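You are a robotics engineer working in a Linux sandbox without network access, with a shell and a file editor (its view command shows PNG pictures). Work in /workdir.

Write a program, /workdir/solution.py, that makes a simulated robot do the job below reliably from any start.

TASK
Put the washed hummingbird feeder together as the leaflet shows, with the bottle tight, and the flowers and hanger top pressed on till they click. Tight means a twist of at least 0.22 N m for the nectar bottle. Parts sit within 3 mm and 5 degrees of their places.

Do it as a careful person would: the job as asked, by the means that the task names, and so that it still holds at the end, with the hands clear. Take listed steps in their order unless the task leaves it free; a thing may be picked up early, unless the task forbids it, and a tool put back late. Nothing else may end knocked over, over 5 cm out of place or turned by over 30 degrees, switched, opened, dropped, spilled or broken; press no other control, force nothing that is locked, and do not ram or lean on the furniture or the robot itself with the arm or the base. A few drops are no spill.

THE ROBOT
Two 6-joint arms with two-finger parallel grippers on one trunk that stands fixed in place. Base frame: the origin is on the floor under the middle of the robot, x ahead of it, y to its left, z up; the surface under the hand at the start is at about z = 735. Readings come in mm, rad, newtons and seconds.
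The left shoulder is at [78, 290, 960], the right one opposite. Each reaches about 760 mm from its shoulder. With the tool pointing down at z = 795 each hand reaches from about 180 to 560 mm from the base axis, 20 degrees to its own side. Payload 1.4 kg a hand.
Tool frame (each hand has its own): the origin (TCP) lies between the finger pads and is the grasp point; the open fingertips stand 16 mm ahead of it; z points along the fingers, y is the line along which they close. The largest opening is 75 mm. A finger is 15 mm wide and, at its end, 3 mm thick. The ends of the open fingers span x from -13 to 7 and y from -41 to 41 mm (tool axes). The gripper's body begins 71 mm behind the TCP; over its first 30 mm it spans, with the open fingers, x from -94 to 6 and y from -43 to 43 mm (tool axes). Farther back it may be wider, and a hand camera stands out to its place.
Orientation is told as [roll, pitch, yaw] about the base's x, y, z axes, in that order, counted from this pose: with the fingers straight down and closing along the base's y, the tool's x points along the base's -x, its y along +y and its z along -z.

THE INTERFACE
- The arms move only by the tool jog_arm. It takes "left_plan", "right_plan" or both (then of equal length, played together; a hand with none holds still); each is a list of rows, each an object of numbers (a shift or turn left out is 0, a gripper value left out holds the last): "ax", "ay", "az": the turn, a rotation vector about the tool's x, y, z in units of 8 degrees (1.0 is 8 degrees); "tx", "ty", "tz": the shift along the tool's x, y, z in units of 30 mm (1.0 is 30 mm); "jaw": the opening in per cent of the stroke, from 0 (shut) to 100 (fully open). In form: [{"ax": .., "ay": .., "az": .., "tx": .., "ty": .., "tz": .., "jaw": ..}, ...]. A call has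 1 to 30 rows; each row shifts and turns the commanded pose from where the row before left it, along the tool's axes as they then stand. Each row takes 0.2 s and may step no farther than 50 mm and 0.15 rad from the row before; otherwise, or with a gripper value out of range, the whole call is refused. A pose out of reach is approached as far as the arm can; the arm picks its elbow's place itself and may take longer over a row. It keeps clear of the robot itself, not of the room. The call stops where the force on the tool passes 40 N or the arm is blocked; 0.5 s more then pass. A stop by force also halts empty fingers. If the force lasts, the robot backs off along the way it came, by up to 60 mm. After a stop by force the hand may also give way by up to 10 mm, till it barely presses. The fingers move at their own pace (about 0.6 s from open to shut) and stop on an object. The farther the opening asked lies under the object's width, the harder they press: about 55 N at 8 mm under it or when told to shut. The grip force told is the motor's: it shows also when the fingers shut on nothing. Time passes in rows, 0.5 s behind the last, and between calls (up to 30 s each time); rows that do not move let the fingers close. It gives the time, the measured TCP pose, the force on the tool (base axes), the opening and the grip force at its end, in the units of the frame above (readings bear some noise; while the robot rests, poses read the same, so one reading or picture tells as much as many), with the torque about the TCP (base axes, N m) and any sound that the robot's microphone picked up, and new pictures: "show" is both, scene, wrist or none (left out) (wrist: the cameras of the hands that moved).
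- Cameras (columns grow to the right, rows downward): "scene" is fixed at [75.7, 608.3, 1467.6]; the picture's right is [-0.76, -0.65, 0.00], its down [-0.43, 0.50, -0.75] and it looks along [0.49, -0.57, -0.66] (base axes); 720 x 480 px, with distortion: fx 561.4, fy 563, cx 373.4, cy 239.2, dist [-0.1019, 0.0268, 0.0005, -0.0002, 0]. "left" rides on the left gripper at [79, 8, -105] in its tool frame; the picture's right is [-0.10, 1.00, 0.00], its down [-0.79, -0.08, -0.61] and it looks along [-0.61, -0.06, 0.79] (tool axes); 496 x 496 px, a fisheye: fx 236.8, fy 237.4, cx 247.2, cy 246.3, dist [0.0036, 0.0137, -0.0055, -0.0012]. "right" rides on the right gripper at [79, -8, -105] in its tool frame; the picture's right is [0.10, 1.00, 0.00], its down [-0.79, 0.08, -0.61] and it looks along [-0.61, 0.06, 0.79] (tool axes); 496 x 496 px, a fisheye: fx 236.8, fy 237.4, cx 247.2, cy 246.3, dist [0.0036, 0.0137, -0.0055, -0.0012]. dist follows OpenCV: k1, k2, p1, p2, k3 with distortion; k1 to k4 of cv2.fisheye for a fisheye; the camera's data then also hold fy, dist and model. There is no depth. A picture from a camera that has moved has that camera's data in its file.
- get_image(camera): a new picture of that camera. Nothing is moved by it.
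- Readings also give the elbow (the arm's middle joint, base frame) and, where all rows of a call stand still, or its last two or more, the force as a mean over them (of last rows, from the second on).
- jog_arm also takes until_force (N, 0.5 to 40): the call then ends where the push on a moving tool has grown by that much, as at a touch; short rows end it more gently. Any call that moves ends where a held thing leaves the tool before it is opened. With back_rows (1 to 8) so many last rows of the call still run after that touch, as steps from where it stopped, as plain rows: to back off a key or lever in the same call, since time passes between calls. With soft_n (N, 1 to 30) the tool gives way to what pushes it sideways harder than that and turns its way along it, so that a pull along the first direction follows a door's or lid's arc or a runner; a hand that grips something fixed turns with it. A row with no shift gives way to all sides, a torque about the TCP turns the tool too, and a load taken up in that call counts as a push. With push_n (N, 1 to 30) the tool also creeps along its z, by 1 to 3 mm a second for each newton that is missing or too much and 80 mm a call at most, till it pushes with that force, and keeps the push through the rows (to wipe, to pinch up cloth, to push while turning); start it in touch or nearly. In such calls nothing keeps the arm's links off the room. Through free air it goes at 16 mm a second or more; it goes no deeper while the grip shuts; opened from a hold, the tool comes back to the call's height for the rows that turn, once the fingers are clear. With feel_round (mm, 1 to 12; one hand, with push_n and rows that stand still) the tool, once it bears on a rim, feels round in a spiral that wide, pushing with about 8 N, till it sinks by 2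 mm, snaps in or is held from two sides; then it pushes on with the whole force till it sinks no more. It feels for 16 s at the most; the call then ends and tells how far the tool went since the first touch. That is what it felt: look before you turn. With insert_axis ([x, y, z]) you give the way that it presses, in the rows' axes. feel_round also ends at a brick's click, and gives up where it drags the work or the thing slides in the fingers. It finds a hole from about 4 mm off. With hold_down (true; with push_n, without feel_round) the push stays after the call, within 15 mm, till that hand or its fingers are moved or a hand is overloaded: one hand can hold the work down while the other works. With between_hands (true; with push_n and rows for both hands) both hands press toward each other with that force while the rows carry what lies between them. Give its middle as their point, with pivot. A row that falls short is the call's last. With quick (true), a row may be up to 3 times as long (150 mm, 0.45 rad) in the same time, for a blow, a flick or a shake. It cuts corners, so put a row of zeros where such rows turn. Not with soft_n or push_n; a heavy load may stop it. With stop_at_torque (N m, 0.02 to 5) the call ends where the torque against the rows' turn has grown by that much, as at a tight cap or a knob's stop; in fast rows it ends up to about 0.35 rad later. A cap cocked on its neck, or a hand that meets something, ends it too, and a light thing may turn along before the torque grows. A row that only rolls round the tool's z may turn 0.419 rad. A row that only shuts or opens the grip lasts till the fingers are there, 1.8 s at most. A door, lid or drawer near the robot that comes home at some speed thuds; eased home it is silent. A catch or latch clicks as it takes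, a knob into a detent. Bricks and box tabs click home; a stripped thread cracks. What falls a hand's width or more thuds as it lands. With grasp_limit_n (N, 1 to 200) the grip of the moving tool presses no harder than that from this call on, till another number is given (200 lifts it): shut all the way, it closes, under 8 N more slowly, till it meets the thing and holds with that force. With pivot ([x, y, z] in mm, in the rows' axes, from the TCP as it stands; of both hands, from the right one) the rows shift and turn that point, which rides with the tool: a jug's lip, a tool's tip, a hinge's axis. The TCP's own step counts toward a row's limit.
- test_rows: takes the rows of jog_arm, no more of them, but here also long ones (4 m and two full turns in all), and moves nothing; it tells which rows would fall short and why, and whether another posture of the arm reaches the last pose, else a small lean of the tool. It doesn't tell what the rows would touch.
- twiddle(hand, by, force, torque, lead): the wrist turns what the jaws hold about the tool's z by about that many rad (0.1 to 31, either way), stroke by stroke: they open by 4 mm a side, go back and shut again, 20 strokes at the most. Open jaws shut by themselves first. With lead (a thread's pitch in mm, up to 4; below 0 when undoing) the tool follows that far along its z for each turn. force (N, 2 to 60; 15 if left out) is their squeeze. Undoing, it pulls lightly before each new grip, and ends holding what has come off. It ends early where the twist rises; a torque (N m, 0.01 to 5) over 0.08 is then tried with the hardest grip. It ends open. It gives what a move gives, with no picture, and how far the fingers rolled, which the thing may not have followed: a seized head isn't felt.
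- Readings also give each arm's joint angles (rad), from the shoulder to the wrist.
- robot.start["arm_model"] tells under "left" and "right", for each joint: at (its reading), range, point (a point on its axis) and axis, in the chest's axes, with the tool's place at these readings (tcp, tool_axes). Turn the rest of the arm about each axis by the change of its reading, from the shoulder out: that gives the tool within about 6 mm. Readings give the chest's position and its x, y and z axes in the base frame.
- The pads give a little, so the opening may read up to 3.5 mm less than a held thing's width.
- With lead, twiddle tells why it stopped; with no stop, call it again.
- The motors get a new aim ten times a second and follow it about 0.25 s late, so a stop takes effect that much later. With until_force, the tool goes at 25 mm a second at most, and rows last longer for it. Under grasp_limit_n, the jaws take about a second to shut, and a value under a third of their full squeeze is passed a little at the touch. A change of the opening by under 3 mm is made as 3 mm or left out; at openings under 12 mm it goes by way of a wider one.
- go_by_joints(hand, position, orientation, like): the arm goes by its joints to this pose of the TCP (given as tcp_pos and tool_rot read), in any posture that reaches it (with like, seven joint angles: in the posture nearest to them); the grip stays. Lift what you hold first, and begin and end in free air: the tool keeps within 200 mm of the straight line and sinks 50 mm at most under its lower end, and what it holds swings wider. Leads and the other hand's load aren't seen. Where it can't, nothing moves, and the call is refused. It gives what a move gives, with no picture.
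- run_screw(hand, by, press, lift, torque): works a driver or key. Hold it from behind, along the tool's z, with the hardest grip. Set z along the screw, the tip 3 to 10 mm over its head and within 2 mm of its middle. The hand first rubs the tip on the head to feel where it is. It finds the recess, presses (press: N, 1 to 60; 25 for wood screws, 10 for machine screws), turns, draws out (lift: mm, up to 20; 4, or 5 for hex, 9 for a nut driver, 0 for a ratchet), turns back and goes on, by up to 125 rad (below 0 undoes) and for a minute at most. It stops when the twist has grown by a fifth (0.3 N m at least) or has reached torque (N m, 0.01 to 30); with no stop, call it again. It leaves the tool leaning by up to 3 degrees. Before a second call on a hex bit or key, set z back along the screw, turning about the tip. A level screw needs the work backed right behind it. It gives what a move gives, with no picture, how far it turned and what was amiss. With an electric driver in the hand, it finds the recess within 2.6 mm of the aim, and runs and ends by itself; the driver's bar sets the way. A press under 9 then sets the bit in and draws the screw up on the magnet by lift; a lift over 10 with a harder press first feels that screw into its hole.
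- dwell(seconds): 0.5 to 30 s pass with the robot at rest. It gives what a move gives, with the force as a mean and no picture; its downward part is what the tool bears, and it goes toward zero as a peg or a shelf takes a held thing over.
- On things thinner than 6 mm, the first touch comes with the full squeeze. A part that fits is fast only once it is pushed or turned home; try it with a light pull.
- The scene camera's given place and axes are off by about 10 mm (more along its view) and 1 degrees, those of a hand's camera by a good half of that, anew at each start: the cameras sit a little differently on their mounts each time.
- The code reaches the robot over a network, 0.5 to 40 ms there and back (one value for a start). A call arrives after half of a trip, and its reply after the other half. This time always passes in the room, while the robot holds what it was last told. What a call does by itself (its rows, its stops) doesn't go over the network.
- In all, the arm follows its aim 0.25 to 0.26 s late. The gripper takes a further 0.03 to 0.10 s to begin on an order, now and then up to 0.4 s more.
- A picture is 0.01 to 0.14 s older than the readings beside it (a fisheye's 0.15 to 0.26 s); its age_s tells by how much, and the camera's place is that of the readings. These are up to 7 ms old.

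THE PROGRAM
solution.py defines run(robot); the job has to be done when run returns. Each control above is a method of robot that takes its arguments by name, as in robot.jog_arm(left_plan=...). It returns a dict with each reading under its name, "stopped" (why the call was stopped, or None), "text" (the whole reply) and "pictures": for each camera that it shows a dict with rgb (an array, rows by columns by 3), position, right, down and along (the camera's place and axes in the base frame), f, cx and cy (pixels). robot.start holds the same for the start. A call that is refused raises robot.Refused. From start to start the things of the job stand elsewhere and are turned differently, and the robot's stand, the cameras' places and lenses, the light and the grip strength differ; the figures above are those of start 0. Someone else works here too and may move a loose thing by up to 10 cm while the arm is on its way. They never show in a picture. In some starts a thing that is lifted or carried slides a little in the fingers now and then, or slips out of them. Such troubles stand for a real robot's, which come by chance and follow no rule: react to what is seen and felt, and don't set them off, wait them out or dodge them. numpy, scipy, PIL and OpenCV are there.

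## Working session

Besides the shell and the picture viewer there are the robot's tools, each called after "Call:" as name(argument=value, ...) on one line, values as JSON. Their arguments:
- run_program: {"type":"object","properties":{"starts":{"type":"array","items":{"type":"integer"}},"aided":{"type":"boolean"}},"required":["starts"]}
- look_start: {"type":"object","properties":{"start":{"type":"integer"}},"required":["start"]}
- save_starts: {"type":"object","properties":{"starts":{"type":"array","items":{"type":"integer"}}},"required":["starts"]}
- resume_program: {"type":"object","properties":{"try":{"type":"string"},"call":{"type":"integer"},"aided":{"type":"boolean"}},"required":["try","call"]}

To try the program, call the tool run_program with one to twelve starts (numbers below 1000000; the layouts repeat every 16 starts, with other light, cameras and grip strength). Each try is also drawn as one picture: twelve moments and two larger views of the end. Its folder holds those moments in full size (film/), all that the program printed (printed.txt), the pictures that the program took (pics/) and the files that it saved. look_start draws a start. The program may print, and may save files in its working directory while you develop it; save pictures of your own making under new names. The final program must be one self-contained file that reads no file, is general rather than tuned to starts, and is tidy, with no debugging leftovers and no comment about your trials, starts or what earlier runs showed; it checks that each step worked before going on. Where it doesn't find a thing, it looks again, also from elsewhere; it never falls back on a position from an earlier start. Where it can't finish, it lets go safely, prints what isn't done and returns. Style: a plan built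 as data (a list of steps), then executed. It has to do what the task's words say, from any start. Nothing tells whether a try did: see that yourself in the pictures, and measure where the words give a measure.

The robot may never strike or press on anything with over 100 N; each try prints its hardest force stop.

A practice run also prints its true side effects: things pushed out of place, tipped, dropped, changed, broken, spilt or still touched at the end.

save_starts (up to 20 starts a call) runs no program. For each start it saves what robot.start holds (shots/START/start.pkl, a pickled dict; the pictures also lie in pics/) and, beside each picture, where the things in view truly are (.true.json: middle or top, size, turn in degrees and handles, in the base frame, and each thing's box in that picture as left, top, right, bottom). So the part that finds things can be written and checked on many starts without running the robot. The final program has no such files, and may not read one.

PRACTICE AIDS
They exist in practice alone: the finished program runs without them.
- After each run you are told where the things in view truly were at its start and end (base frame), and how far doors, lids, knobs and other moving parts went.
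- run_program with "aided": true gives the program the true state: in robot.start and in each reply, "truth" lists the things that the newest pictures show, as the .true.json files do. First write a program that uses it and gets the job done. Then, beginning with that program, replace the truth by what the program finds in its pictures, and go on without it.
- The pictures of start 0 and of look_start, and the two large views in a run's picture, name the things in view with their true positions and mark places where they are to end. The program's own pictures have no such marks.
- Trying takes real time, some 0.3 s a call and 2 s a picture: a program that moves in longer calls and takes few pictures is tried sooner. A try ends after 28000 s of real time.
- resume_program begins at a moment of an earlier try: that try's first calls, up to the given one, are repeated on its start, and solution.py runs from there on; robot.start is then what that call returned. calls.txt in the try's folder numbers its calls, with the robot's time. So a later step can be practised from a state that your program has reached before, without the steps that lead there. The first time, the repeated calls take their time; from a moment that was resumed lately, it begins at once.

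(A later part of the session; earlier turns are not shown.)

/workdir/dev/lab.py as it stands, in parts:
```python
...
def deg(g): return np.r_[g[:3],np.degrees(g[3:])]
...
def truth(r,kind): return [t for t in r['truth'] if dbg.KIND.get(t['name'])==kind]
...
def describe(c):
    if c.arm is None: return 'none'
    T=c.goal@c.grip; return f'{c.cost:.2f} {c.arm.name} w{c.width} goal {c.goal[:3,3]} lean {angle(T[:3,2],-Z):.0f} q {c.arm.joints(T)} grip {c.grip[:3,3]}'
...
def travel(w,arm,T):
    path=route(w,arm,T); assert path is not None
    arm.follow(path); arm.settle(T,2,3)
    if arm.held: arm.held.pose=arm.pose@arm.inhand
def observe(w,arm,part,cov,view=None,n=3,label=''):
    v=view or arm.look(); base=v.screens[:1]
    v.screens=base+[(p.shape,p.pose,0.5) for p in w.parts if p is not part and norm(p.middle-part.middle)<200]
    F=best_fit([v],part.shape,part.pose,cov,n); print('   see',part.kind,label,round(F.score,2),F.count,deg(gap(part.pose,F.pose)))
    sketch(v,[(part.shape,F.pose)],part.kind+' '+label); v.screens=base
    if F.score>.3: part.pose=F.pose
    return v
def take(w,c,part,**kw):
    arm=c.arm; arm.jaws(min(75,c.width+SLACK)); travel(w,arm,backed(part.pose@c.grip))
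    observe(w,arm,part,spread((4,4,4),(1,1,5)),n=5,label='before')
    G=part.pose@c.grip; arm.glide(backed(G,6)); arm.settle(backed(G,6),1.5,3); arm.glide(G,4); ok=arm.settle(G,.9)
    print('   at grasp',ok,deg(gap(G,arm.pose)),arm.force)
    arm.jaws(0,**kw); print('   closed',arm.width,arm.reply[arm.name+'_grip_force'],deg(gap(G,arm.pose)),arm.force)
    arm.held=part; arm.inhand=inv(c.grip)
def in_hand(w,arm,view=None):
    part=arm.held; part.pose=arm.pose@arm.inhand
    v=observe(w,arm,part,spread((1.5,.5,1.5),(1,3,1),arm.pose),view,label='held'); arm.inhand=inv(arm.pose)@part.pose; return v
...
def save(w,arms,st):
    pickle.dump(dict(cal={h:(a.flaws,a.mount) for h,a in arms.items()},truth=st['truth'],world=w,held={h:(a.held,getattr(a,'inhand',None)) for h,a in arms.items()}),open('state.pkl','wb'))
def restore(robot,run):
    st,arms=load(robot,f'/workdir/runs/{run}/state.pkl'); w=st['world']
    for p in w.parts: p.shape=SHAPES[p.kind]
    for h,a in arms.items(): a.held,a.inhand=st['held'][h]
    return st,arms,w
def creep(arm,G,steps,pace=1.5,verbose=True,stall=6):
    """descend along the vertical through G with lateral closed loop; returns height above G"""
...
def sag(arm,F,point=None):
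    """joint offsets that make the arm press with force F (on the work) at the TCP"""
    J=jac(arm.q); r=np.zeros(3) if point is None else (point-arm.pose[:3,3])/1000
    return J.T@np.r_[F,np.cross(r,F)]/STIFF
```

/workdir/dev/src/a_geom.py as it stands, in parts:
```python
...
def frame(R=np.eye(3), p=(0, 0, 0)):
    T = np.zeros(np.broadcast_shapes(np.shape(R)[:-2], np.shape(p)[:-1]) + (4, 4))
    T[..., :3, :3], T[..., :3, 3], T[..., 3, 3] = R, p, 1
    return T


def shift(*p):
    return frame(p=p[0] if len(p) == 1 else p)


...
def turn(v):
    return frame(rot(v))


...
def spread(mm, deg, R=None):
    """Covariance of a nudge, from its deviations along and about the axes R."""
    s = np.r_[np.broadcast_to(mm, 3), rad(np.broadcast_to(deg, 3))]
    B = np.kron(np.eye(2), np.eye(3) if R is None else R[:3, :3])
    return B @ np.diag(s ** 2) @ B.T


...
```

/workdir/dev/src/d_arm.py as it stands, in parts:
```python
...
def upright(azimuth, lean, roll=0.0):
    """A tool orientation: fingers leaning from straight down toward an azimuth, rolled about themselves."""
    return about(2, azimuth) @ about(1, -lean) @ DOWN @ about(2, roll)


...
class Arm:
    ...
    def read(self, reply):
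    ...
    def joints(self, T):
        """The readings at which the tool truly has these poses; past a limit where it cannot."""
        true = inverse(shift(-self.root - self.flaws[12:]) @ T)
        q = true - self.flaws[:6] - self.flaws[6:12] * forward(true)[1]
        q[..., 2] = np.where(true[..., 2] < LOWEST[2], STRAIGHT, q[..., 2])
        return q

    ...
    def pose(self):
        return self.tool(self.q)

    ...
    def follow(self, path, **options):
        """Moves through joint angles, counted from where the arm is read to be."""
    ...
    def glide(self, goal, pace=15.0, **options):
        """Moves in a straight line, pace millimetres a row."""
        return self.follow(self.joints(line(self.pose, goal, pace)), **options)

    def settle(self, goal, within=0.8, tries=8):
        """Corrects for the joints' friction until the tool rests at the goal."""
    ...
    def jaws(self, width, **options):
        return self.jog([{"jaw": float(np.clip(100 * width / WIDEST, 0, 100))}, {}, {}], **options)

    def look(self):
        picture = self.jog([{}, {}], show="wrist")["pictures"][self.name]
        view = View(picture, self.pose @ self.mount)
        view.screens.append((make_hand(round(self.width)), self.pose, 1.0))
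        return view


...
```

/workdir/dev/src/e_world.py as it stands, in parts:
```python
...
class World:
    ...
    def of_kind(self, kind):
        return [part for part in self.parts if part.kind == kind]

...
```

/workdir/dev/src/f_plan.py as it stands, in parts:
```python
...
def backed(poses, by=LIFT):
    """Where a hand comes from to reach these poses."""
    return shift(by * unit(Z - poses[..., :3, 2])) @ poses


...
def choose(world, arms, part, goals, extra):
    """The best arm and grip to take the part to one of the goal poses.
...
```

```bash
cd /workdir && cat >> dev/lab.py <<'EOF'
def tell(r,*kinds):
    print('      truth',[(k,t['centre'],t['yaw'],t['tilt']) for k in kinds for t in truth(r,k)])
EOF
cat > solution.py <<'EOF'
import sys; sys.path.insert(0,'/workdir/dev')
from lab import *
def run(robot):
    st,arms,w=restore(robot,'019_start0'); a=arms['right']; dish=w.of_kind('dish')[0]; cover=w.of_kind('cover')[0]
    b=a.held
    a.look(); tell(a.reply,'dish','bottle')
    a.jaws(75); a.held=None
    for n in range(7):
        v=a.look(); tell(a.reply,'dish','bottle')
        observe(w,a,cover,spread(3,(1,1,5)),v); c0=cover.pose[:3,3]
        G=frame(upright(rad(72),rad(30)),c0+[0,0,135])
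        a.follow(a.joints(np.array([shift(c0)@turn(Z*rad(k))@shift(-c0)@G for k in range(-70,1,7)]))[(0 if n else 0):]) if n else None
        a.glide(G); a.settle(G,1.2,4); a.jaws(0); 
        a.follow([a.q+sag(a,-3*Z)])
        for k in range(7):
            P=a.pose
            a.glide(shift(c0-[0,0,.1])@turn(-Z*rad(10))@shift(-c0)@P); print(n,k,(a.pose)[:3,3],a.force,a.reply['right_moment'])
            if abs(a.reply['right_moment'][2])>.45: a.look(); tell(a.reply,'dish','bottle'); return
        a.follow([a.q+sag(a,3*Z)]); a.jaws(75)
EOF
tail -1 runs/019_start0/calls.txt
```

```text
328 365.7 s jog_arm
```

Call:
resume_program(try="019_start0", call=328, aided=true)

```text
start 0: the program ran to its end; ended at 479 s after 105 calls; force stops 0; side effects: none; picture: runs/020_start0/film.png
truly, at the start (base frame, mm): nectar dish middle [613.0, -9.0, 773.0], turned 98.0 degrees; feeder cover middle [640.0, 235.0, 758.0], turned -90.0 degrees; perch middle [518.0, 305.0, 754.0], turned 180.0 degrees; perch middle [366.0, 256.0, 742.0], turned -111.0 degrees; perch middle [577.0, 127.0, 754.0], turned -78.0 degrees; perch middle [431.0, 265.0, 754.0], turned -18.0 degrees; perch middle [498.0, 375.0, 747.0], turned -30.0 degrees; perch middle [353.0, -66.0, 742.0], turned 100.0 degrees; feeding flower middle [515.0, -201.0, 755.0], turned -163.0 degrees; feeding flower middle [477.0, -289.0, 755.0], turned 21.0 degrees; feeding flower middle [498.0, -393.0, 743.0], turned 173.0 degrees; feeding flower middle [601.0, -395.0, 743.0], turned 34.0 degrees; feeding flower middle [391.0, -262.0, 743.0], turned -143.0 degrees; feeding flower middle [517.0, -337.0, 755.0], turned -179.0 degrees; nectar bottle middle [655.0, -200.0, 814.0], turned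 -90.0 degrees; hanger top middle [602.0, -273.0, 769.0], turned -9.0 degrees
truly, at the end (base frame, mm): nectar dish middle [486.0, -23.0, 773.0], turned 81.0 degrees; feeder cover middle [486.0, -23.0, 777.0], turned -99.0 degrees; perch middle [414.0, 35.0, 758.0], turned 141.0 degrees; perch middle [366.0, 256.0, 742.0], turned -111.0 degrees; perch middle [577.0, 127.0, 754.0], turned -78.0 degrees; perch middle [431.0, 265.0, 754.0], turned -18.0 degrees; perch middle [498.0, 375.0, 747.0], turned -29.0 degrees; perch middle [353.0, -66.0, 742.0], turned 100.0 degrees; feeding flower middle [479.0, -69.0, 784.0], turned 160.0 degrees; feeding flower middle [477.0, -289.0, 755.0], turned 21.0 degrees; feeding flower middle [498.0, -393.0, 743.0], turned 173.0 degrees; feeding flower middle [601.0, -395.0, 743.0], turned 34.0 degrees; feeding flower middle [391.0, -262.0, 743.0], turned -143.0 degrees; feeding flower middle [517.0, -337.0, 755.0], turned -179.0 degrees; nectar bottle middle [486.0, -23.0, 860.0], turned 94.0 degrees; hanger top middle [602.0, -273.0, 769.0], turned -9.0 degrees
1  -1.24 900.13] [-0.5 -1.4  1.9] [-0.09, 0.06, 0.02]
2 6 [488.74  -1.44 900.06] [-0.4 -0.9  1.6] [-0.11, 0.12, 0.04]
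      truth [('dish', [490.0, -2.0, 773.0], 112.0, 0), ('bottle', [490.0, -2.0, 862.0], 16.0, 0)]
   see cover  0.64 272 [-1.49 -4.28  0.04 -0.1  -0.28 -5.31]
3 0 [490.47  -2.24 901.43] [1.3 2.2 3.2] [-0.25, -0.14, 0.02]
3 1 [490.91  -3.69 901.7 ] [2.7 1.9 3.5] [-0.19, 0.15, 0.05]
3 2 [490.85  -3.64 901.7 ] [2.1 1.1 3.7] [-0.21, 0.19, 0.09]
3 3 [490.62  -4.98 900.96] [-1.5 -1.5  1.8] [-0.05, -0.05, 0.06]
3 4 [490.15  -5.72 901.13] [1.5 1.  2.6] [-0.21, 0.16, 0.05]
3 5 [489.84  -6.34 900.95] [-0.1 -0.8  3.8] [-0.17, 0.23, 0.07]
3 6 [488.78  -6.83 900.71] [-0.8 -1.5  2.6] [-0.01, -0.08, 0.03]
      truth [('dish', [489.0, -7.0, 773.0], 104.0, 0), ('bottle', [489.0, -7.0, 861.0], -54.0, 0)]
   see cover  0.61 262 [-0.4  -5.58 -0.32  0.03  0.09 -7.59]
4 0 [490.12  -6.02 901.88] [1.4 1.  3.5] [-0.1, -0.18, 0.06]
4 1 [491.38  -6.57 902.02] [2.8 1.6 3.5] [-0.32, 0.07, 0.04]
4 2 [491.2   -7.92 901.55] [1.2 0.4 3.6] [-0.19, 0.05, 0.06]
4 3 [491.48  -8.36 901.28] [-0.8 -0.3  2.7] [-0.09, -0.09, 0.02]
4 4 [491.31  -9.49 901.85] [2.  1.3 2.6] [-0.17, 0.14, 0.01]
4 5 [489.67 -12.12 900.92] [-2.1 -2.2  2.3] [0.08, -0.22, 0.07]
4 6 [489.31 -11.92 901.05] [-1.9 -1.1  1.4] [-0.06, 0.02, 0.0]
      truth [('dish', [489.0, -12.0, 773.0], 96.0, 0), ('bottle', [489.0, -12.0, 861.0], -125.0, 0)]
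   see cover  0.62 251 [-0.25 -5.04 -0.34 -0.37 -0.33 -7.43]
5 0 [489.94 -12.78 900.78] [1.1 1.4 4.5] [-0.33, 0.06, 0.04]
5 1 [489.9  -13.84 900.86] [2.  1.6 3.8] [-0.33, 0.11, 0.02]
5 2 [490.62 -15.28 900.95] [3.1 0.2 4.3] [-0.26, 0.23, 0.04]
5 3 [489.98 -16.43 900.2 ] [-1.  -2.8  1.5] [0.0, 0.19, 0.05]
5 4 [489.62 -17.46 900.89] [1.4 1.3 4.1] [-0.19, 0.15, 0.04]
5 5 [488.2  -17.7  900.41] [0.8 0.1 1.8] [0.07, -0.08, 0.07]
5 6 [486.83 -17.42 900.26] [0.1 0.1 3.4] [0.02, -0.08, 0.02]
      truth [('dish', [488.0, -17.0, 773.0], 87.0, 0), ('bottle', [488.0, -17.0, 860.0], 165.0, 0)]
   see cover  0.61 256 [-1.15 -4.86  0.29  0.33  0.02 -9.39]
6 0 [488.02 -17.05 902.57] [3.1 1.8 4.1] [-0.39, 0.1, 0.06]
6 1 [488.86 -18.51 902.13] [-0.9  0.1  3.5] [-0.24, 0.12, 0.03]
6 2 [488.1  -18.96 901.66] [-1.2 -0.4  1.5] [-0.1, -0.15, 0.05]
6 3 [488.76 -20.99 902.09] [2.7 1.6 4.8] [-0.23, 0.09, 0.02]
6 4 [487.1  -20.74 901.68] [-0.4  0.3  1.9] [-0.13, 0.06, 0.04]
6 5 [486.98 -21.47 901.89] [1.5 0.6 5.5] [-0.22, 0.22, 0.02]
6 6 [486.6  -22.38 901.63] [-0.1 -0.3  2.1] [-0.1, 0.16, 0.04]
```

```bash
cd /workdir && grep truth runs/020_start0/printed.txt; grep -h "heard" runs/0{18,19,20}_start0/printed.txt | head; grep "^[01] " runs/020_start0/printed.txt
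```

```text
      truth [('dish', [492.0, 12.0, 775.0], 131.0, 1), ('bottle', [490.0, 12.0, 865.0], -133.0, 1)]
      truth [('dish', [492.0, 12.0, 773.0], 131.0, 0), ('bottle', [492.0, 12.0, 863.0], -133.0, 0)]
      truth [('dish', [491.0, 8.0, 773.0], 123.0, 0), ('bottle', [491.0, 8.0, 863.0], 157.0, 0)]
      truth [('dish', [492.0, 3.0, 773.0], 117.0, 0), ('bottle', [492.0, 3.0, 862.0], 86.0, 0)]
      truth [('dish', [490.0, -2.0, 773.0], 112.0, 0), ('bottle', [490.0, -2.0, 862.0], 16.0, 0)]
      truth [('dish', [489.0, -7.0, 773.0], 104.0, 0), ('bottle', [489.0, -7.0, 861.0], -54.0, 0)]
      truth [('dish', [489.0, -12.0, 773.0], 96.0, 0), ('bottle', [489.0, -12.0, 861.0], -125.0, 0)]
      truth [('dish', [488.0, -17.0, 773.0], 87.0, 0), ('bottle', [488.0, -17.0, 860.0], 165.0, 0)]
0 0 [492.35  12.42 901.41] [0.  0.4 3.2] [-0.03, -0.12, 0.03]
0 1 [491.89  11.25 900.9 ] [0.9 0.4 1.8] [0.06, 0.07, 0.05]
0 2 [491.74  10.92 901.42] [1.9 1.2 3.4] [-0.05, -0.09, 0.1]
0 3 [491.32  10.57 901.36] [2.2 1.1 2.1] [-0.15, 0.16, 0.04]
0 4 [490.46   8.66 901.38] [-0.6 -1.2  1.1] [0.09, 0.03, 0.04]
0 5 [490.35   8.25 900.79] [-1.  -1.1  1.9] [0.02, 0.02, 0.03]
0 6 [489.99   8.15 900.43] [-2.5 -2.2  0.6] [0.0, -0.02, 0.04]
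1 0 [491.28   6.64 902.01] [2.3 1.5 4.4] [-0.17, 0.0, 0.06]
1 1 [490.55   6.67 901.88] [2.7 2.2 5.3] [-0.2, 0.24, 0.08]
1 2 [490.59   6.43 901.5 ] [1.8 0.8 3. ] [-0.06, -0.05, 0.02]
1 3 [490.67   5.79 901.74] [1.  0.9 4.3] [-0.11, 0.11, 0.08]
1 4 [491.38   4.36 901.3 ] [0.  0.3 1.8] [-0.21, 0.1, 0.04]
1 5 [491.29   3.96 901.02] [-1.4 -2.3  1.4] [-0.06, -0.22, 0.02]
1 6 [490.42   3.46 900.96] [-0.3 -0.3  2.7] [-0.12, 0.05, -0.01]
```

```bash
cd /workdir && cat > solution.py <<'EOF'
import sys; sys.path.insert(0,'/workdir/dev')
from lab import *
def run(robot):
    st,arms,w=restore(robot,'019_start0'); a=arms['right']; dish=w.of_kind('dish')[0]; cover=w.of_kind('cover')[0]
    a.held=None; cover.pose=frame(rot(Z*rad(-99)),(486,-23,766))
    for n in range(9):
        v=a.look(); tell(a.reply,'dish','bottle')
        observe(w,a,cover,spread(3,(1,1,8)),v,n=6); c0=cover.pose[:3,3]
        G=frame(upright(rad(85),rad(30)),c0+[0,0,132])
        def at(k): return shift(c0)@turn(Z*rad(k))@shift(-c0)@G
        a.follow(a.joints(np.array([at(k) for k in range(-70 if n==0 else -105,1,7)])))
        a.settle(G,1.2,4); a.jaws(0); 
        a.follow([a.q+sag(a,-3*Z)]); z=a.pose[2,3]
        for k in range(1,6):
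            T=at(-21*k); T[2,3]=a.pose[2,3]-.15
            a.glide(T); print(n,k,(a.pose)[:3,3]-c0,a.force,a.reply['right_moment'])
            if abs(a.reply['right_moment'][2])>.45: a.look(); tell(a.reply,'dish','bottle'); return
        a.follow([a.q+sag(a,3*Z)]); a.jaws(75)
    v=a.look(); tell(a.reply,'dish','bottle');observe(w,a,cover,spread(3,(1,1,8)),v,n=6); save(w,arms,st)
EOF
tail -1 runs/020_start0/calls.txt
```

```text
433 478.8 s jog_arm
```

Call:
resume_program(try="020_start0", call=433, aided=true)

```text
start 0: the program crashed; ended at 480 s after 2 calls; force stops 0; side effects: none; picture: runs/021_start0/film.png
truly, at the start (base frame, mm): nectar dish middle [613.0, -9.0, 773.0], turned 98.0 degrees; feeder cover middle [640.0, 235.0, 758.0], turned -90.0 degrees; perch middle [518.0, 305.0, 754.0], turned 180.0 degrees; perch middle [366.0, 256.0, 742.0], turned -111.0 degrees; perch middle [577.0, 127.0, 754.0], turned -78.0 degrees; perch middle [431.0, 265.0, 754.0], turned -18.0 degrees; perch middle [498.0, 375.0, 747.0], turned -30.0 degrees; perch middle [353.0, -66.0, 742.0], turned 100.0 degrees; feeding flower middle [515.0, -201.0, 755.0], turned -163.0 degrees; feeding flower middle [477.0, -289.0, 755.0], turned 21.0 degrees; feeding flower middle [498.0, -393.0, 743.0], turned 173.0 degrees; feeding flower middle [601.0, -395.0, 743.0], turned 34.0 degrees; feeding flower middle [391.0, -262.0, 743.0], turned -143.0 degrees; feeding flower middle [517.0, -337.0, 755.0], turned -179.0 degrees; nectar bottle middle [655.0, -200.0, 814.0], turned -90.0 degrees; hanger top middle [602.0, -273.0, 769.0], turned -9.0 degrees
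truly, at the end (base frame, mm): nectar dish middle [486.0, -23.0, 773.0], turned 81.0 degrees; feeder cover middle [486.0, -23.0, 777.0], turned -99.0 degrees; perch middle [414.0, 35.0, 758.0], turned 141.0 degrees; perch middle [366.0, 256.0, 742.0], turned -111.0 degrees; perch middle [577.0, 127.0, 754.0], turned -78.0 degrees; perch middle [431.0, 265.0, 754.0], turned -18.0 degrees; perch middle [498.0, 375.0, 747.0], turned -29.0 degrees; perch middle [353.0, -66.0, 742.0], turned 100.0 degrees; feeding flower middle [479.0, -69.0, 784.0], turned 160.0 degrees; feeding flower middle [477.0, -289.0, 755.0], turned 21.0 degrees; feeding flower middle [498.0, -393.0, 743.0], turned 173.0 degrees; feeding flower middle [601.0, -395.0, 743.0], turned 34.0 degrees; feeding flower middle [391.0, -262.0, 743.0], turned -143.0 degrees; feeding flower middle [517.0, -337.0, 755.0], turned -179.0 degrees; nectar bottle middle [486.0, -23.0, 860.0], turned 94.0 degrees; hanger top middle [602.0, -273.0, 769.0], turned -9.0 degrees
      truth [('dish', [486.0, -23.0, 773.0], 81.0, 0), ('bottle', [486.0, -23.0, 860.0], 94.0, 0)]
   see cover  0.57 263 [-0.62  0.04  0.28 -0.02  0.56  1.04]
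Traceback (most recent call last):
  File "solution.py", line 11, in run
    a.follow(a.joints(np.array([at(k) for k in range(-70 if n==0 else -105,1,7)])))
    ~~~~~~~~^^^^^^^^^^^^^^^^^^^^^^^^^^^^^^^^^^^^^^^^^^^^^^^^^^^^^^^^^^^^^^^^^^^^^^^
  File "/workdir/dev/src/d_arm.py", line 128, in follow
    reply = self.jog(rows[first:first + 30], **options)
  File "/workdir/dev/src/d_arm.py", line 119, in jog
    reply = self.read(self.robot.jog_arm(**{self.name + "_plan": rows}, **options))
                      ~~~~~~~~~~~~~~~~~~^^^^^^^^^^^^^^^^^^^^^^^^^^^^^^^^^^^^^^^^^^
Refused: row 1 steps farther than a row can; nothing moved
```

```bash
cd /workdir && python - <<'EOF'
s=open('solution.py').read()
s=s.replace("a.follow(a.joints(np.array([at(k) for k in range(-70 if n==0 else -105,1,7)])))","a.glide(at(-52)); a.glide(G)")
open('solution.py','w').write(s)
EOF
```

```text
(no output)
```

Call:
resume_program(try="020_start0", call=433, aided=true)

```text
start 0: the program ran to its end; ended at 658 s after 130 calls; force stops 0; side effects: none; picture: runs/022_start0/film.png
truly, at the start (base frame, mm): nectar dish middle [613.0, -9.0, 773.0], turned 98.0 degrees; feeder cover middle [640.0, 235.0, 758.0], turned -90.0 degrees; perch middle [518.0, 305.0, 754.0], turned 180.0 degrees; perch middle [366.0, 256.0, 742.0], turned -111.0 degrees; perch middle [577.0, 127.0, 754.0], turned -78.0 degrees; perch middle [431.0, 265.0, 754.0], turned -18.0 degrees; perch middle [498.0, 375.0, 747.0], turned -30.0 degrees; perch middle [353.0, -66.0, 742.0], turned 100.0 degrees; feeding flower middle [515.0, -201.0, 755.0], turned -163.0 degrees; feeding flower middle [477.0, -289.0, 755.0], turned 21.0 degrees; feeding flower middle [498.0, -393.0, 743.0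], turned 173.0 degrees; feeding flower middle [601.0, -395.0, 743.0], turned 34.0 degrees; feeding flower middle [391.0, -262.0, 743.0], turned -143.0 degrees; feeding flower middle [517.0, -337.0, 755.0], turned -179.0 degrees; nectar bottle middle [655.0, -200.0, 814.0], turned -90.0 degrees; hanger top middle [602.0, -273.0, 769.0], turned -9.0 degrees
truly, at the end (base frame, mm): nectar dish middle [481.0, -24.0, 773.0], turned 61.0 degrees; feeder cover middle [481.0, -24.0, 777.0], turned -119.0 degrees; perch middle [433.0, 54.0, 758.0], turned 121.0 degrees; perch middle [366.0, 256.0, 742.0], turned -111.0 degrees; perch middle [577.0, 127.0, 754.0], turned -78.0 degrees; perch middle [431.0, 265.0, 754.0], turned -18.0 degrees; perch middle [498.0, 376.0, 747.0], turned -29.0 degrees; perch middle [353.0, -66.0, 742.0], turned 100.0 degrees; feeding flower middle [458.0, -65.0, 784.0], turned 139.0 degrees; feeding flower middle [477.0, -289.0, 755.0], turned 21.0 degrees; feeding flower middle [498.0, -393.0, 743.0], turned 173.0 degrees; feeding flower middle [601.0, -395.0, 743.0], turned 34.0 degrees; feeding flower middle [391.0, -262.0, 743.0], turned -143.0 degrees; feeding flower middle [517.0, -337.0, 755.0], turned -179.0 degrees; nectar bottle middle [481.0, -24.0, 855.0], turned -134.0 degrees; hanger top middle [602.0, -273.0, 769.0], turned -9.0 degrees
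, 48.0, 0), ('bottle', [481.0, -21.0, 856.0], 35.0, 0)]
   see cover  0.62 275 [-0.63  0.12  0.62 -0.21  0.23 -6.99]
4 1 [  1.92  -0.71 133.37] [-0.1 -0.2  2.7] [-0.17, 0.15, 0.05]
4 2 [  2.72  -1.21 133.12] [2.3 1.4 2.7] [-0.16, 0.2, 0.04]
4 3 [ -0.43  -1.6  132.99] [-0.3  0.   2.6] [-0.25, 0.09, 0.09]
4 4 [ -1.57   0.05 132.53] [0.4 0.  2.8] [-0.2, 0.11, 0.04]
4 5 [ -0.57  -2.18 132.15] [-1.6 -1.2  2.6] [-0.29, -0.08, -0.01]
      truth [('dish', [477.0, -21.0, 773.0], 39.0, 0), ('bottle', [477.0, -21.0, 856.0], -71.0, 0)]
   see cover  0.6 278 [-3.36  0.11  0.39 -0.16 -0.12 -8.63]
5 1 [  0.47   0.24 129.69] [-1.6 -1.2  4.3] [0.09, -0.18, 0.04]
5 2 [  0.96   0.33 129.71] [-1.3 -1.8  3.2] [-0.02, 0.25, 0.05]
5 3 [ -0.19   0.43 130.22] [ 0.2 -0.2  2.6] [-0.02, 0.2, 0.0]
5 4 [ -0.45   0.39 129.57] [-1.4 -0.8  2.6] [0.17, -0.1, -0.01]
5 5 [  1.86  -0.04 129.35] [-0.8 -1.4  2.1] [0.03, 0.02, 0.01]
      truth [('dish', [479.0, -20.0, 773.0], 17.0, 0), ('bottle', [479.0, -20.0, 855.0], -176.0, 0)]
   see cover  0.6 251 [  1.83   0.4   -0.38  -0.11  -0.11 -22.06]
6 1 [  0.83  -2.93 130.58] [0.5 0.1 3.7] [-0.09, -0.03, 0.07]
6 2 [ -0.65  -0.95 131.12] [1.3 0.1 5.8] [-0.02, 0.21, 0.18]
6 3 [ -1.13  -0.66 130.6 ] [ 0.  -1.3  3.3] [-0.01, 0.15, 0.08]
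6 4 [ -0.65   1.5  131.  ] [1.3 0.6 4.3] [0.0, 0.19, 0.06]
6 5 [  1.23  -2.92 130.44] [-1.5 -1.5  2.7] [-0.09, 0.2, 0.04]
      truth [('dish', [481.0, -22.0, 773.0], -88.0, 0), ('bottle', [481.0, -22.0, 855.0], 78.0, 0)]
   see cover  0.62 253 [ 3.07 -1.6  -0.15 -0.06 -0.08 15.42]
7 1 [  0.45  -2.81 131.39] [ 0.8 -0.1  4.5] [-0.02, 0.04, 0.05]
7 2 [ -1.14  -1.53 131.25] [-2.6 -1.9  2.4] [0.14, -0.11, 0.04]
7 3 [ -1.11  -0.54 131.31] [-2.2 -2.3  3.2] [0.01, 0.22, 0.1]
7 4 [  1.54  -0.96 131.4 ] [-1.4 -0.9  2.4] [-0.11, 0.04, 0.07]
7 5 [ -0.81   0.19 131.45] [-1.6 -1.3  3.1] [-0.05, 0.1, 0.08]
      truth [('dish', [480.0, -22.0, 773.0], 167.0, 0), ('bottle', [480.0, -22.0, 855.0], -28.0, 0)]
   see cover  0.59 275 [-1.94  0.04 -0.13  0.26  0.13 14.83]
8 1 [  2.62  -0.57 131.99] [1.1 1.3 0.8] [0.05, -0.2, 0.06]
8 2 [ -0.88  -1.58 132.21] [ 1.4 -0.9  4.4] [-0.07, 0.08, 0.09]
8 3 [ -1.26  -3.25 132.03] [-0.6 -1.2  2.2] [-0.16, 0.05, 0.07]
8 4 [ -0.42  -3.09 132.24] [ 0.3 -0.8  5.2] [-0.16, 0.21, 0.1]
8 5 [ -0.68  -2.34 131.75] [-0.1 -2.4  2. ] [-0.1, 0.17, 0.09]
      truth [('dish', [481.0, -24.0, 773.0], 61.0, 0), ('bottle', [481.0, -24.0, 855.0], -134.0, 0)]
   see cover  0.58 270 [ 0.92 -1.98 -0.09  0.69 -0.36 14.09]
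```

```bash
cd /workdir && cat runs/022_start0/printed.txt | grep -v "see cover"
```

```text
      truth [('dish', [486.0, -23.0, 773.0], 81.0, 0), ('bottle', [486.0, -23.0, 860.0], 94.0, 0)]
0 1 [  1.6   -1.61 131.51] [-1.3  0.5  3.6] [-0.25, 0.04, 0.08]
0 2 [  0.3   -1.32 131.68] [ 1.4 -0.4  4.7] [-0.16, 0.12, 0.02]
0 3 [ -0.95   0.48 131.48] [0.8 0.7 1.8] [-0.17, 0.23, -0.01]
0 4 [ -0.64  -0.96 131.6 ] [ 0.3 -0.1  4.2] [-0.28, 0.33, 0.03]
0 5 [ -1.02  -1.62 131.03] [-0.1 -0.8  3.4] [-0.26, 0.26, 0.05]
      truth [('dish', [486.0, -25.0, 773.0], 75.0, 0), ('bottle', [486.0, -25.0, 859.0], -11.0, 0)]
1 1 [  1.52  -0.27 133.21] [2.8 2.3 5.5] [-0.33, 0.28, 0.03]
1 2 [  1.31  -0.58 132.76] [1.5 0.2 4.6] [-0.08, 0.32, 0.03]
1 3 [  0.42  -1.97 132.19] [-0.9 -1.1  3.4] [-0.07, 0.02, 0.06]
1 4 [ -0.53  -1.72 131.64] [-1.1 -1.8  1.5] [0.15, -0.06, 0.04]
1 5 [ -0.42  -0.39 132.12] [0.9 2.8 3.9] [-0.31, 0.08, 0.0]
      truth [('dish', [484.0, -24.0, 773.0], 66.0, 0), ('bottle', [484.0, -24.0, 858.0], -115.0, 0)]
2 1 [  1.12   1.05 132.43] [-0.2  1.1  2.5] [-0.07, -0.12, 0.03]
2 2 [  1.67  -1.64 133.07] [2.8 2.  4.4] [-0.22, 0.28, 0.07]
2 3 [  1.9   -4.02 131.72] [-3.  -2.4  2.1] [0.13, 0.02, 0.06]
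2 4 [ -0.65  -2.18 131.57] [-1.8 -2.7  2.4] [0.09, 0.04, 0.04]
2 5 [ -2.21   2.43 131.44] [-0.6 -1.1  3.1] [-0.24, 0.19, 0.04]
      truth [('dish', [481.0, -22.0, 773.0], 54.0, 0), ('bottle', [481.0, -22.0, 857.0], 140.0, 0)]
3 1 [  1.68  -0.69 132.3 ] [3.8 2.7 4.8] [-0.28, 0.34, 0.0]
3 2 [  0.81   1.09 132.06] [0.9 1.2 3.5] [0.07, -0.07, 0.07]
3 3 [  1.29  -1.89 131.96] [1.4 0.2 3.6] [-0.2, 0.21, 0.07]
3 4 [ -0.03   0.35 131.7 ] [ 1.5 -0.3  4.1] [-0.09, 0.28, 0.05]
3 5 [ -0.03  -1.29 130.84] [-1.1  0.   2.3] [-0.19, 0.06, 0.01]
      truth [('dish', [481.0, -21.0, 773.0], 48.0, 0), ('bottle', [481.0, -21.0, 856.0], 35.0, 0)]
4 1 [  1.92  -0.71 133.37] [-0.1 -0.2  2.7] [-0.17, 0.15, 0.05]
4 2 [  2.72  -1.21 133.12] [2.3 1.4 2.7] [-0.16, 0.2, 0.04]
4 3 [ -0.43  -1.6  132.99] [-0.3  0.   2.6] [-0.25, 0.09, 0.09]
4 4 [ -1.57   0.05 132.53] [0.4 0.  2.8] [-0.2, 0.11, 0.04]
4 5 [ -0.57  -2.18 132.15] [-1.6 -1.2  2.6] [-0.29, -0.08, -0.01]
      truth [('dish', [477.0, -21.0, 773.0], 39.0, 0), ('bottle', [477.0, -21.0, 856.0], -71.0, 0)]
5 1 [  0.47   0.24 129.69] [-1.6 -1.2  4.3] [0.09, -0.18, 0.04]
5 2 [  0.96   0.33 129.71] [-1.3 -1.8  3.2] [-0.02, 0.25, 0.05]
5 3 [ -0.19   0.43 130.22] [ 0.2 -0.2  2.6] [-0.02, 0.2, 0.0]
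5 4 [ -0.45   0.39 129.57] [-1.4 -0.8  2.6] [0.17, -0.1, -0.01]
5 5 [  1.86  -0.04 129.35] [-0.8 -1.4  2.1] [0.03, 0.02, 0.01]
      truth [('dish', [479.0, -20.0, 773.0], 17.0, 0), ('bottle', [479.0, -20.0, 855.0], -176.0, 0)]
6 1 [  0.83  -2.93 130.58] [0.5 0.1 3.7] [-0.09, -0.03, 0.07]
6 2 [ -0.65  -0.95 131.12] [1.3 0.1 5.8] [-0.02, 0.21, 0.18]
6 3 [ -1.13  -0.66 130.6 ] [ 0.  -1.3  3.3] [-0.01, 0.15, 0.08]
6 4 [ -0.65   1.5  131.  ] [1.3 0.6 4.3] [0.0, 0.19, 0.06]
6 5 [  1.23  -2.92 130.44] [-1.5 -1.5  2.7] [-0.09, 0.2, 0.04]
      truth [('dish', [481.0, -22.0, 773.0], -88.0, 0), ('bottle', [481.0, -22.0, 855.0], 78.0, 0)]
7 1 [  0.45  -2.81 131.39] [ 0.8 -0.1  4.5] [-0.02, 0.04, 0.05]
7 2 [ -1.14  -1.53 131.25] [-2.6 -1.9  2.4] [0.14, -0.11, 0.04]
7 3 [ -1.11  -0.54 131.31] [-2.2 -2.3  3.2] [0.01, 0.22, 0.1]
7 4 [  1.54  -0.96 131.4 ] [-1.4 -0.9  2.4] [-0.11, 0.04, 0.07]
7 5 [ -0.81   0.19 131.45] [-1.6 -1.3  3.1] [-0.05, 0.1, 0.08]
      truth [('dish', [480.0, -22.0, 773.0], 167.0, 0), ('bottle', [480.0, -22.0, 855.0], -28.0, 0)]
8 1 [  2.62  -0.57 131.99] [1.1 1.3 0.8] [0.05, -0.2, 0.06]
8 2 [ -0.88  -1.58 132.21] [ 1.4 -0.9  4.4] [-0.07, 0.08, 0.09]
8 3 [ -1.26  -3.25 132.03] [-0.6 -1.2  2.2] [-0.16, 0.05, 0.07]
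8 4 [ -0.42  -3.09 132.24] [ 0.3 -0.8  5.2] [-0.16, 0.21, 0.1]
8 5 [ -0.68  -2.34 131.75] [-0.1 -2.4  2. ] [-0.1, 0.17, 0.09]
      truth [('dish', [481.0, -24.0, 773.0], 61.0, 0), ('bottle', [481.0, -24.0, 855.0], -134.0, 0)]
```

```bash
cd /workdir
cat > solution.py <<'EOF'
import sys; sys.path.insert(0,'/workdir/dev')
from lab import *
def run(robot):
    st,arms,w=restore(robot,'022_start0'); a=arms['right']; dish=w.of_kind('dish')[0]; cover=w.of_kind('cover')[0]
    c0=cover.pose[:3,3]
    G=frame(upright(rad(85),rad(30)),c0+[0,0,128])
    def at(k): return shift(c0)@turn(Z*rad(k))@shift(-c0)@G
    a.glide(at(-52)); a.glide(at(-10)); a.settle(at(-10),1.2,4); a.jaws(0)
    for n in range(7):
        for k in range(2): a.follow([a.q+sag(a,-2.5*Z)]*2)
        for k in range(3):
            P=a.pose; c=P[:3,3]
            a.glide(shift(c)@turn(-Z*rad(4))@shift(-c)@P); a.jog([{},{},{}]); print(n,k,(a.pose)[:3,3]-c0,a.force,a.reply['right_moment'],np.degrees(gap(P,a.pose)[5]).round(1))
        a.look(); tell(a.reply,'dish','bottle')
    save(w,arms,st)
EOF
tail -1 runs/022_start0/calls.txt
```

```text
563 657.7 s jog_arm
```

Call:
resume_program(try="022_start0", call=563, aided=true)

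```text
start 0: the program ran to its end; ended at 723 s after 67 calls; force stops 0; side effects: feeder bottle is still touched; picture: runs/023_start0/film.png
truly, at the start (base frame, mm): nectar dish middle [613.0, -9.0, 773.0], turned 98.0 degrees; feeder cover middle [640.0, 235.0, 758.0], turned -90.0 degrees; perch middle [518.0, 305.0, 754.0], turned 180.0 degrees; perch middle [366.0, 256.0, 742.0], turned -111.0 degrees; perch middle [577.0, 127.0, 754.0], turned -78.0 degrees; perch middle [431.0, 265.0, 754.0], turned -18.0 degrees; perch middle [498.0, 375.0, 747.0], turned -30.0 degrees; perch middle [353.0, -66.0, 742.0], turned 100.0 degrees; feeding flower middle [515.0, -201.0, 755.0], turned -163.0 degrees; feeding flower middle [477.0, -289.0, 755.0], turned 21.0 degrees; feeding flower middle [498.0, -393.0, 743.0], turned 173.0 degrees; feeding flower middle [601.0, -395.0, 743.0], turned 34.0 degrees; feeding flower middle [391.0, -262.0, 743.0], turned -143.0 degrees; feeding flower middle [517.0, -337.0, 755.0], turned -179.0 degrees; nectar bottle middle [655.0, -200.0, 814.0], turned -90.0 degrees; hanger top middle [602.0, -273.0, 769.0], turned -9.0 degrees
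truly, at the end (base frame, mm): nectar dish middle [477.0, -28.0, 773.0], turned -16.0 degrees; feeder cover middle [477.0, -28.0, 777.0], turned 164.0 degrees; perch middle [543.0, 37.0, 758.0], turned 44.0 degrees; perch middle [366.0, 256.0, 742.0], turned -111.0 degrees; perch middle [577.0, 127.0, 754.0], turned -78.0 degrees; perch middle [431.0, 265.0, 754.0], turned -18.0 degrees; perch middle [498.0, 376.0, 747.0], turned -29.0 degrees; perch middle [353.0, -66.0, 742.0], turned 100.0 degrees; feeding flower middle [432.0, -14.0, 784.0], turned 62.0 degrees; feeding flower middle [477.0, -289.0, 755.0], turned 21.0 degrees; feeding flower middle [498.0, -393.0, 743.0], turned 173.0 degrees; feeding flower middle [601.0, -395.0, 743.0], turned 34.0 degrees; feeding flower middle [391.0, -262.0, 743.0], turned -143.0 degrees; feeding flower middle [517.0, -337.0, 755.0], turned -179.0 degrees; nectar bottle middle [477.0, -28.0, 855.0], turned 144.0 degrees; hanger top middle [602.0, -273.0, 769.0], turned -9.0 degrees
1] [0.04, 0.04, 0.05] -3.7
  [54] t=710.8 right n=1 {} p=[477.7 -28.  893.6] F=[-1.0, -1.5, 3.8] M=[-0.07, 0.13, 0.11] w=53.1 g=55.1 stop=None {'stops so far': 1}
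  [55] t=711.9 right n=3 {} p=[477.8 -28.1 893.6] F=[-1.0, -2.1, 1.8] M=[0.05, -0.06, 0.09] w=53.1 g=55.1 stop=None {'stops so far': 1}
5 1 [ -2.09  -4.37 127.03] [-1.  -2.1  1.8] [0.05, -0.06, 0.09] -3.5
  [56] t=712.6 right n=1 {} p=[477.3 -27.2 893.7] F=[-0.7, -1.0, 1.3] M=[-0.11, 0.07, 0.12] w=53.1 g=54.8 stop=None {'stops so far': 1}
  [57] t=713.7 right n=3 {} p=[477.3 -27.2 893.8] F=[-0.8, -0.7, 2.6] M=[-0.01, 0.05, 0.08] w=53.1 g=54.6 stop=None {'stops so far': 1}
5 2 [ -2.58  -3.54 127.18] [-0.8 -0.7  2.6] [-0.01, 0.05, 0.08] -4.0
  [58] t=714.6 right n=2 {'show': 'wrist'} p=[477.3 -27.2 893.8] F=[-1.1, -0.9, 2.5] M=[0.0, -0.01, 0.06] w=53.1 g=54.8 stop=None {'stops so far': 1}
      truth [('dish', [477.0, -28.0, 773.0], -4.0, 0), ('bottle', [477.0, -28.0, 855.0], 156.0, 0)]
  [59] t=715.5 right n=2 {} p=[477.8 -27.4 893. ] F=[-2.0, -1.5, 3.5] M=[0.05, -0.26, 0.0] w=53.1 g=54.6 stop=None {'stops so far': 1}
  [60] t=716.5 right n=2 {} p=[478.  -28.2 892.4] F=[-1.3, -0.6, 7.3] M=[-0.18, 0.28, -0.04] w=53.1 g=54.9 stop=None {'stops so far': 1}
  [61] t=717.2 right n=1 {} p=[477.7 -26.7 892.2] F=[-1.0, -1.2, 5.5] M=[-0.1, -0.08, 0.15] w=53.1 g=54.8 stop=None {'stops so far': 1}
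  [62] t=718.4 right n=3 {} p=[477.9 -26.9 892.4] F=[-0.6, 0.0, 7.3] M=[0.0, -0.05, 0.09] w=53.1 g=55.0 stop=None {'stops so far': 1}
6 0 [ -1.99  -3.21 125.83] [-0.6  0.   7.3] [0.0, -0.05, 0.09] -3.4
  [63] t=719.0 right n=1 {} p=[477.1 -28.1 892.3] F=[0.4, -1.0, 6.5] M=[-0.08, -0.05, 0.13] w=53.1 g=55.0 stop=None {'stops so far': 1}
  [64] t=720.2 right n=3 {} p=[477.2 -28.2 892.3] F=[-1.0, -1.3, 6.2] M=[0.02, 0.03, 0.11] w=53.1 g=55.3 stop=None {'stops so far': 1}
6 1 [ -2.7   -4.47 125.71] [-1.  -1.3  6.2] [0.02, 0.03, 0.11] -3.9
  [65] t=720.9 right n=1 {} p=[476.5 -27.5 892.3] F=[-0.3, -1.0, 6.7] M=[-0.11, -0.05, 0.15] w=53.1 g=54.9 stop=None {'stops so far': 1}
  [66] t=722.0 right n=3 {} p=[476.6 -27.5 892.5] F=[0.9, -0.1, 7.5] M=[0.03, -0.01, 0.11] w=53.1 g=55.3 stop=None {'stops so far': 1}
6 2 [ -3.28  -3.83 125.88] [ 0.9 -0.1  7.5] [0.03, -0.01, 0.11] -3.9
  [67] t=722.9 right n=2 {'show': 'wrist'} p=[476.6 -27.5 892.5] F=[-0.3, -0.6, 7.8] M=[0.0, -0.01, 0.13] w=53.1 g=54.5 stop=None {'stops so far': 1}
      truth [('dish', [477.0, -28.0, 773.0], -16.0, 0), ('bottle', [477.0, -28.0, 855.0], 144.0, 0)]
```

```bash
cd /workdir && cat runs/023_start0/printed.txt | grep -v "see cover"
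```

```text
0 0 [  0.78   0.24 126.36] [1.5 0.  5.3] [0.0, 0.0, 0.08] -3.1
0 1 [  1.64  -0.54 126.53] [0.6 0.4 5.6] [0.0, -0.02, 0.1] -4.2
0 2 [  1.1   -1.32 126.82] [0.7 0.  4.9] [0.0, -0.03, 0.09] -3.9
      truth [('dish', [482.0, -27.0, 773.0], 50.0, 0), ('bottle', [482.0, -27.0, 855.0], -145.0, 0)]
1 0 [ -1.26  -4.2  125.49] [-0.2 -1.2 10.3] [0.01, -0.05, 0.13] -3.2
1 1 [ -1.34  -1.9  125.45] [ 0.5 -0.4  9.4] [0.03, -0.02, 0.11] -3.9
1 2 [ -1.95  -2.48 125.66] [ 1.  -0.5  9.7] [-0.01, 0.01, 0.15] -4.0
      truth [('dish', [478.0, -27.0, 773.0], 40.0, 0), ('bottle', [478.0, -27.0, 855.0], -157.0, 0)]
2 0 [ -3.36  -2.97 124.  ] [ 0.  -0.3 14.1] [0.01, -0.16, 0.2] -3.2
2 1 [ -2.84  -3.25 124.1 ] [ 0.2 -0.1 15.5] [-0.04, -0.13, 0.28] -4.0
2 2 [ -3.02  -4.02 124.01] [ 0.2 -1.2 14.9] [-0.04, -0.06, 0.24] -4.1
      truth [('dish', [478.0, -28.0, 773.0], 30.0, 0), ('bottle', [478.0, -28.0, 855.0], -168.0, 0)]
3 0 [ -5.33  -6.21 121.61] [ 0.2  0.1 19.3] [-0.13, 0.07, 0.26] -3.8
3 1 [ -4.98  -5.19 122.49] [-0.1 -0.2 18.6] [-0.07, -0.04, 0.36] -3.6
3 2 [ -4.53  -5.76 122.61] [-0.4 -0.1 19. ] [-0.1, -0.04, 0.3] -4.3
      truth [('dish', [477.0, -29.0, 773.0], 19.0, 0), ('bottle', [477.0, -29.0, 855.0], 180.0, 0)]
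4 0 [ -7.51  -6.97 119.61] [ 0.2 -0.2 22.7] [-0.01, -0.04, 0.38] -3.6
4 1 [ -6.94  -6.15 119.23] [-0.2  0.3 22.8] [0.03, -0.06, 0.36] -4.1
4 2 [ -7.27  -6.72 119.18] [-0.3 -0.6 24. ] [0.0, 0.01, 0.37] -4.5
      truth [('dish', [477.0, -28.0, 773.0], 7.0, 0), ('bottle', [477.0, -28.0, 855.0], 167.0, 0)]
  [51] t=708.3 right n=2 {} p=[478.6 -27.6 894.1] F=[0.3, -0.6, 0.4] M=[-0.03, 0.06, 0.0] w=53.1 g=54.4 stop=stopped in row 2 (right hand): the arm was blocked; the commanded pose is now the measured one {'stops so far': 1, 'stopped in row 2 (right hand)': 'the arm was blocked; the commanded pose is now the measured one'}
  [52] t=709.0 right n=1 {} p=[477.5 -29.2 893.6] F=[-1.9, -1.1, 1.9] M=[-0.08, 0.01, 0.04] w=53.1 g=55.4 stop=None {'stops so far': 1}
  [53] t=710.1 right n=3 {} p=[477.5 -29.1 893.7] F=[-0.9, -1.5, 3.1] M=[0.04, 0.04, 0.05] w=53.1 g=55.1 stop=None {'stops so far': 1}
5 0 [ -2.37  -5.39 127.1 ] [-0.9 -1.5  3.1] [0.04, 0.04, 0.05] -3.7
  [54] t=710.8 right n=1 {} p=[477.7 -28.  893.6] F=[-1.0, -1.5, 3.8] M=[-0.07, 0.13, 0.11] w=53.1 g=55.1 stop=None {'stops so far': 1}
  [55] t=711.9 right n=3 {} p=[477.8 -28.1 893.6] F=[-1.0, -2.1, 1.8] M=[0.05, -0.06, 0.09] w=53.1 g=55.1 stop=None {'stops so far': 1}
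5 1 [ -2.09  -4.37 127.03] [-1.  -2.1  1.8] [0.05, -0.06, 0.09] -3.5
  [56] t=712.6 right n=1 {} p=[477.3 -27.2 893.7] F=[-0.7, -1.0, 1.3] M=[-0.11, 0.07, 0.12] w=53.1 g=54.8 stop=None {'stops so far': 1}
  [57] t=713.7 right n=3 {} p=[477.3 -27.2 893.8] F=[-0.8, -0.7, 2.6] M=[-0.01, 0.05, 0.08] w=53.1 g=54.6 stop=None {'stops so far': 1}
5 2 [ -2.58  -3.54 127.18] [-0.8 -0.7  2.6] [-0.01, 0.05, 0.08] -4.0
  [58] t=714.6 right n=2 {'show': 'wrist'} p=[477.3 -27.2 893.8] F=[-1.1, -0.9, 2.5] M=[0.0, -0.01, 0.06] w=53.1 g=54.8 stop=None {'stops so far': 1}
      truth [('dish', [477.0, -28.0, 773.0], -4.0, 0), ('bottle', [477.0, -28.0, 855.0], 156.0, 0)]
  [59] t=715.5 right n=2 {} p=[477.8 -27.4 893. ] F=[-2.0, -1.5, 3.5] M=[0.05, -0.26, 0.0] w=53.1 g=54.6 stop=None {'stops so far': 1}
  [60] t=716.5 right n=2 {} p=[478.  -28.2 892.4] F=[-1.3, -0.6, 7.3] M=[-0.18, 0.28, -0.04] w=53.1 g=54.9 stop=None {'stops so far': 1}
  [61] t=717.2 right n=1 {} p=[477.7 -26.7 892.2] F=[-1.0, -1.2, 5.5] M=[-0.1, -0.08, 0.15] w=53.1 g=54.8 stop=None {'stops so far': 1}
  [62] t=718.4 right n=3 {} p=[477.9 -26.9 892.4] F=[-0.6, 0.0, 7.3] M=[0.0, -0.05, 0.09] w=53.1 g=55.0 stop=None {'stops so far': 1}
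6 0 [ -1.99  -3.21 125.83] [-0.6  0.   7.3] [0.0, -0.05, 0.09] -3.4
  [63] t=719.0 right n=1 {} p=[477.1 -28.1 892.3] F=[0.4, -1.0, 6.5] M=[-0.08, -0.05, 0.13] w=53.1 g=55.0 stop=None {'stops so far': 1}
  [64] t=720.2 right n=3 {} p=[477.2 -28.2 892.3] F=[-1.0, -1.3, 6.2] M=[0.02, 0.03, 0.11] w=53.1 g=55.3 stop=None {'stops so far': 1}
6 1 [ -2.7   -4.47 125.71] [-1.  -1.3  6.2] [0.02, 0.03, 0.11] -3.9
  [65] t=720.9 right n=1 {} p=[476.5 -27.5 892.3] F=[-0.3, -1.0, 6.7] M=[-0.11, -0.05, 0.15] w=53.1 g=54.9 stop=None {'stops so far': 1}
  [66] t=722.0 right n=3 {} p=[476.6 -27.5 892.5] F=[0.9, -0.1, 7.5] M=[0.03, -0.01, 0.11] w=53.1 g=55.3 stop=None {'stops so far': 1}
6 2 [ -3.28  -3.83 125.88] [ 0.9 -0.1  7.5] [0.03, -0.01, 0.11] -3.9
  [67] t=722.9 right n=2 {'show': 'wrist'} p=[476.6 -27.5 892.5] F=[-0.3, -0.6, 7.8] M=[0.0, -0.01, 0.13] w=53.1 g=54.5 stop=None {'stops so far': 1}
      truth [('dish', [477.0, -28.0, 773.0], -16.0, 0), ('bottle', [477.0, -28.0, 855.0], 144.0, 0)]
```

```bash
cd /workdir
cat > solution.py <<'EOF'
import sys; sys.path.insert(0,'/workdir/dev')
from lab import *
def run(robot):
    st,arms,w=restore(robot,'023_start0'); a=arms['right']; dish=w.of_kind('dish')[0]; cover=w.of_kind('cover')[0]; b=w.of_kind('bottle')[0]
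    a.follow([a.q+sag(a,8*Z)]); a.jaws(75); a.glide(backed(a.pose,45),8)
    cover.pose=frame(rot(Z*rad(164)),(477,-28,766)); dish.pose=cover.pose@shift(0,0,-19); b.pose=cover.pose@shift(0,0,22)
    w.parts=[p for p in w.parts if p.kind in('dish','cover','bottle','hanger')]
    h=w.of_kind('hanger')[0]
    goals=np.array([b.pose@shift(0,0,122)@turn(Z*rad(k)) for k in range(0,360,15)])
    c=choose(w,[a],h,goals,lambda n,T:0.03*np.degrees(np.arccos(-T[:,2,2]))); print(describe(c)); seat=inv(cover.pose)@c.goal
    take(w,c,h); a.glide(shift(0,0,30)@a.pose,8); in_hand(w,a); tell(a.reply,'hanger')
    def goal(): return cover.pose@seat@inv(a.inhand)
    travel(w,a,shift(0,0,35)@goal()); v=in_hand(w,a); observe(w,a,cover,spread(3,(.5,.5,2)),v); b.pose=cover.pose@shift(0,0,22); observe(w,a,b,spread(1,.5),v)
    a.settle(shift(0,0,18)@goal()); v=in_hand(w,a); observe(w,a,cover,spread(3,(.5,.5,2)),v); b.pose=cover.pose@shift(0,0,22); observe(w,a,b,spread(1,.5),v);tell(a.reply,'hanger','bottle')
    a.settle(shift(0,0,16)@goal())
    creep(a,shift(0,0,-10)@goal(),40,pace=2,stall=14)
    v=in_hand(w,a); observe(w,a,cover,spread(2,(.5,.5,1)),v); print('rel',deg(gap(cover.pose@seat,h.pose))); tell(a.reply,'hanger','bottle')
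    st['truth']=seat; save(w,arms,st)
    for k in range(11):
        a.follow([a.q+sag(a,-2*Z,h.pose[:3,3])]); print(k,deg(gap(goal(),a.pose)),a.force)
        if a.reply.get('heard'): break
    v=in_hand(w,a); observe(w,a,cover,spread(5,(.5,.5,1)),v); print('rel',deg(gap(cover.pose@seat,h.pose))); tell(a.reply,'hanger','bottle')
EOF
tail -1 runs/023_start0/calls.txt
```

```text
630 722.9 s jog_arm
```

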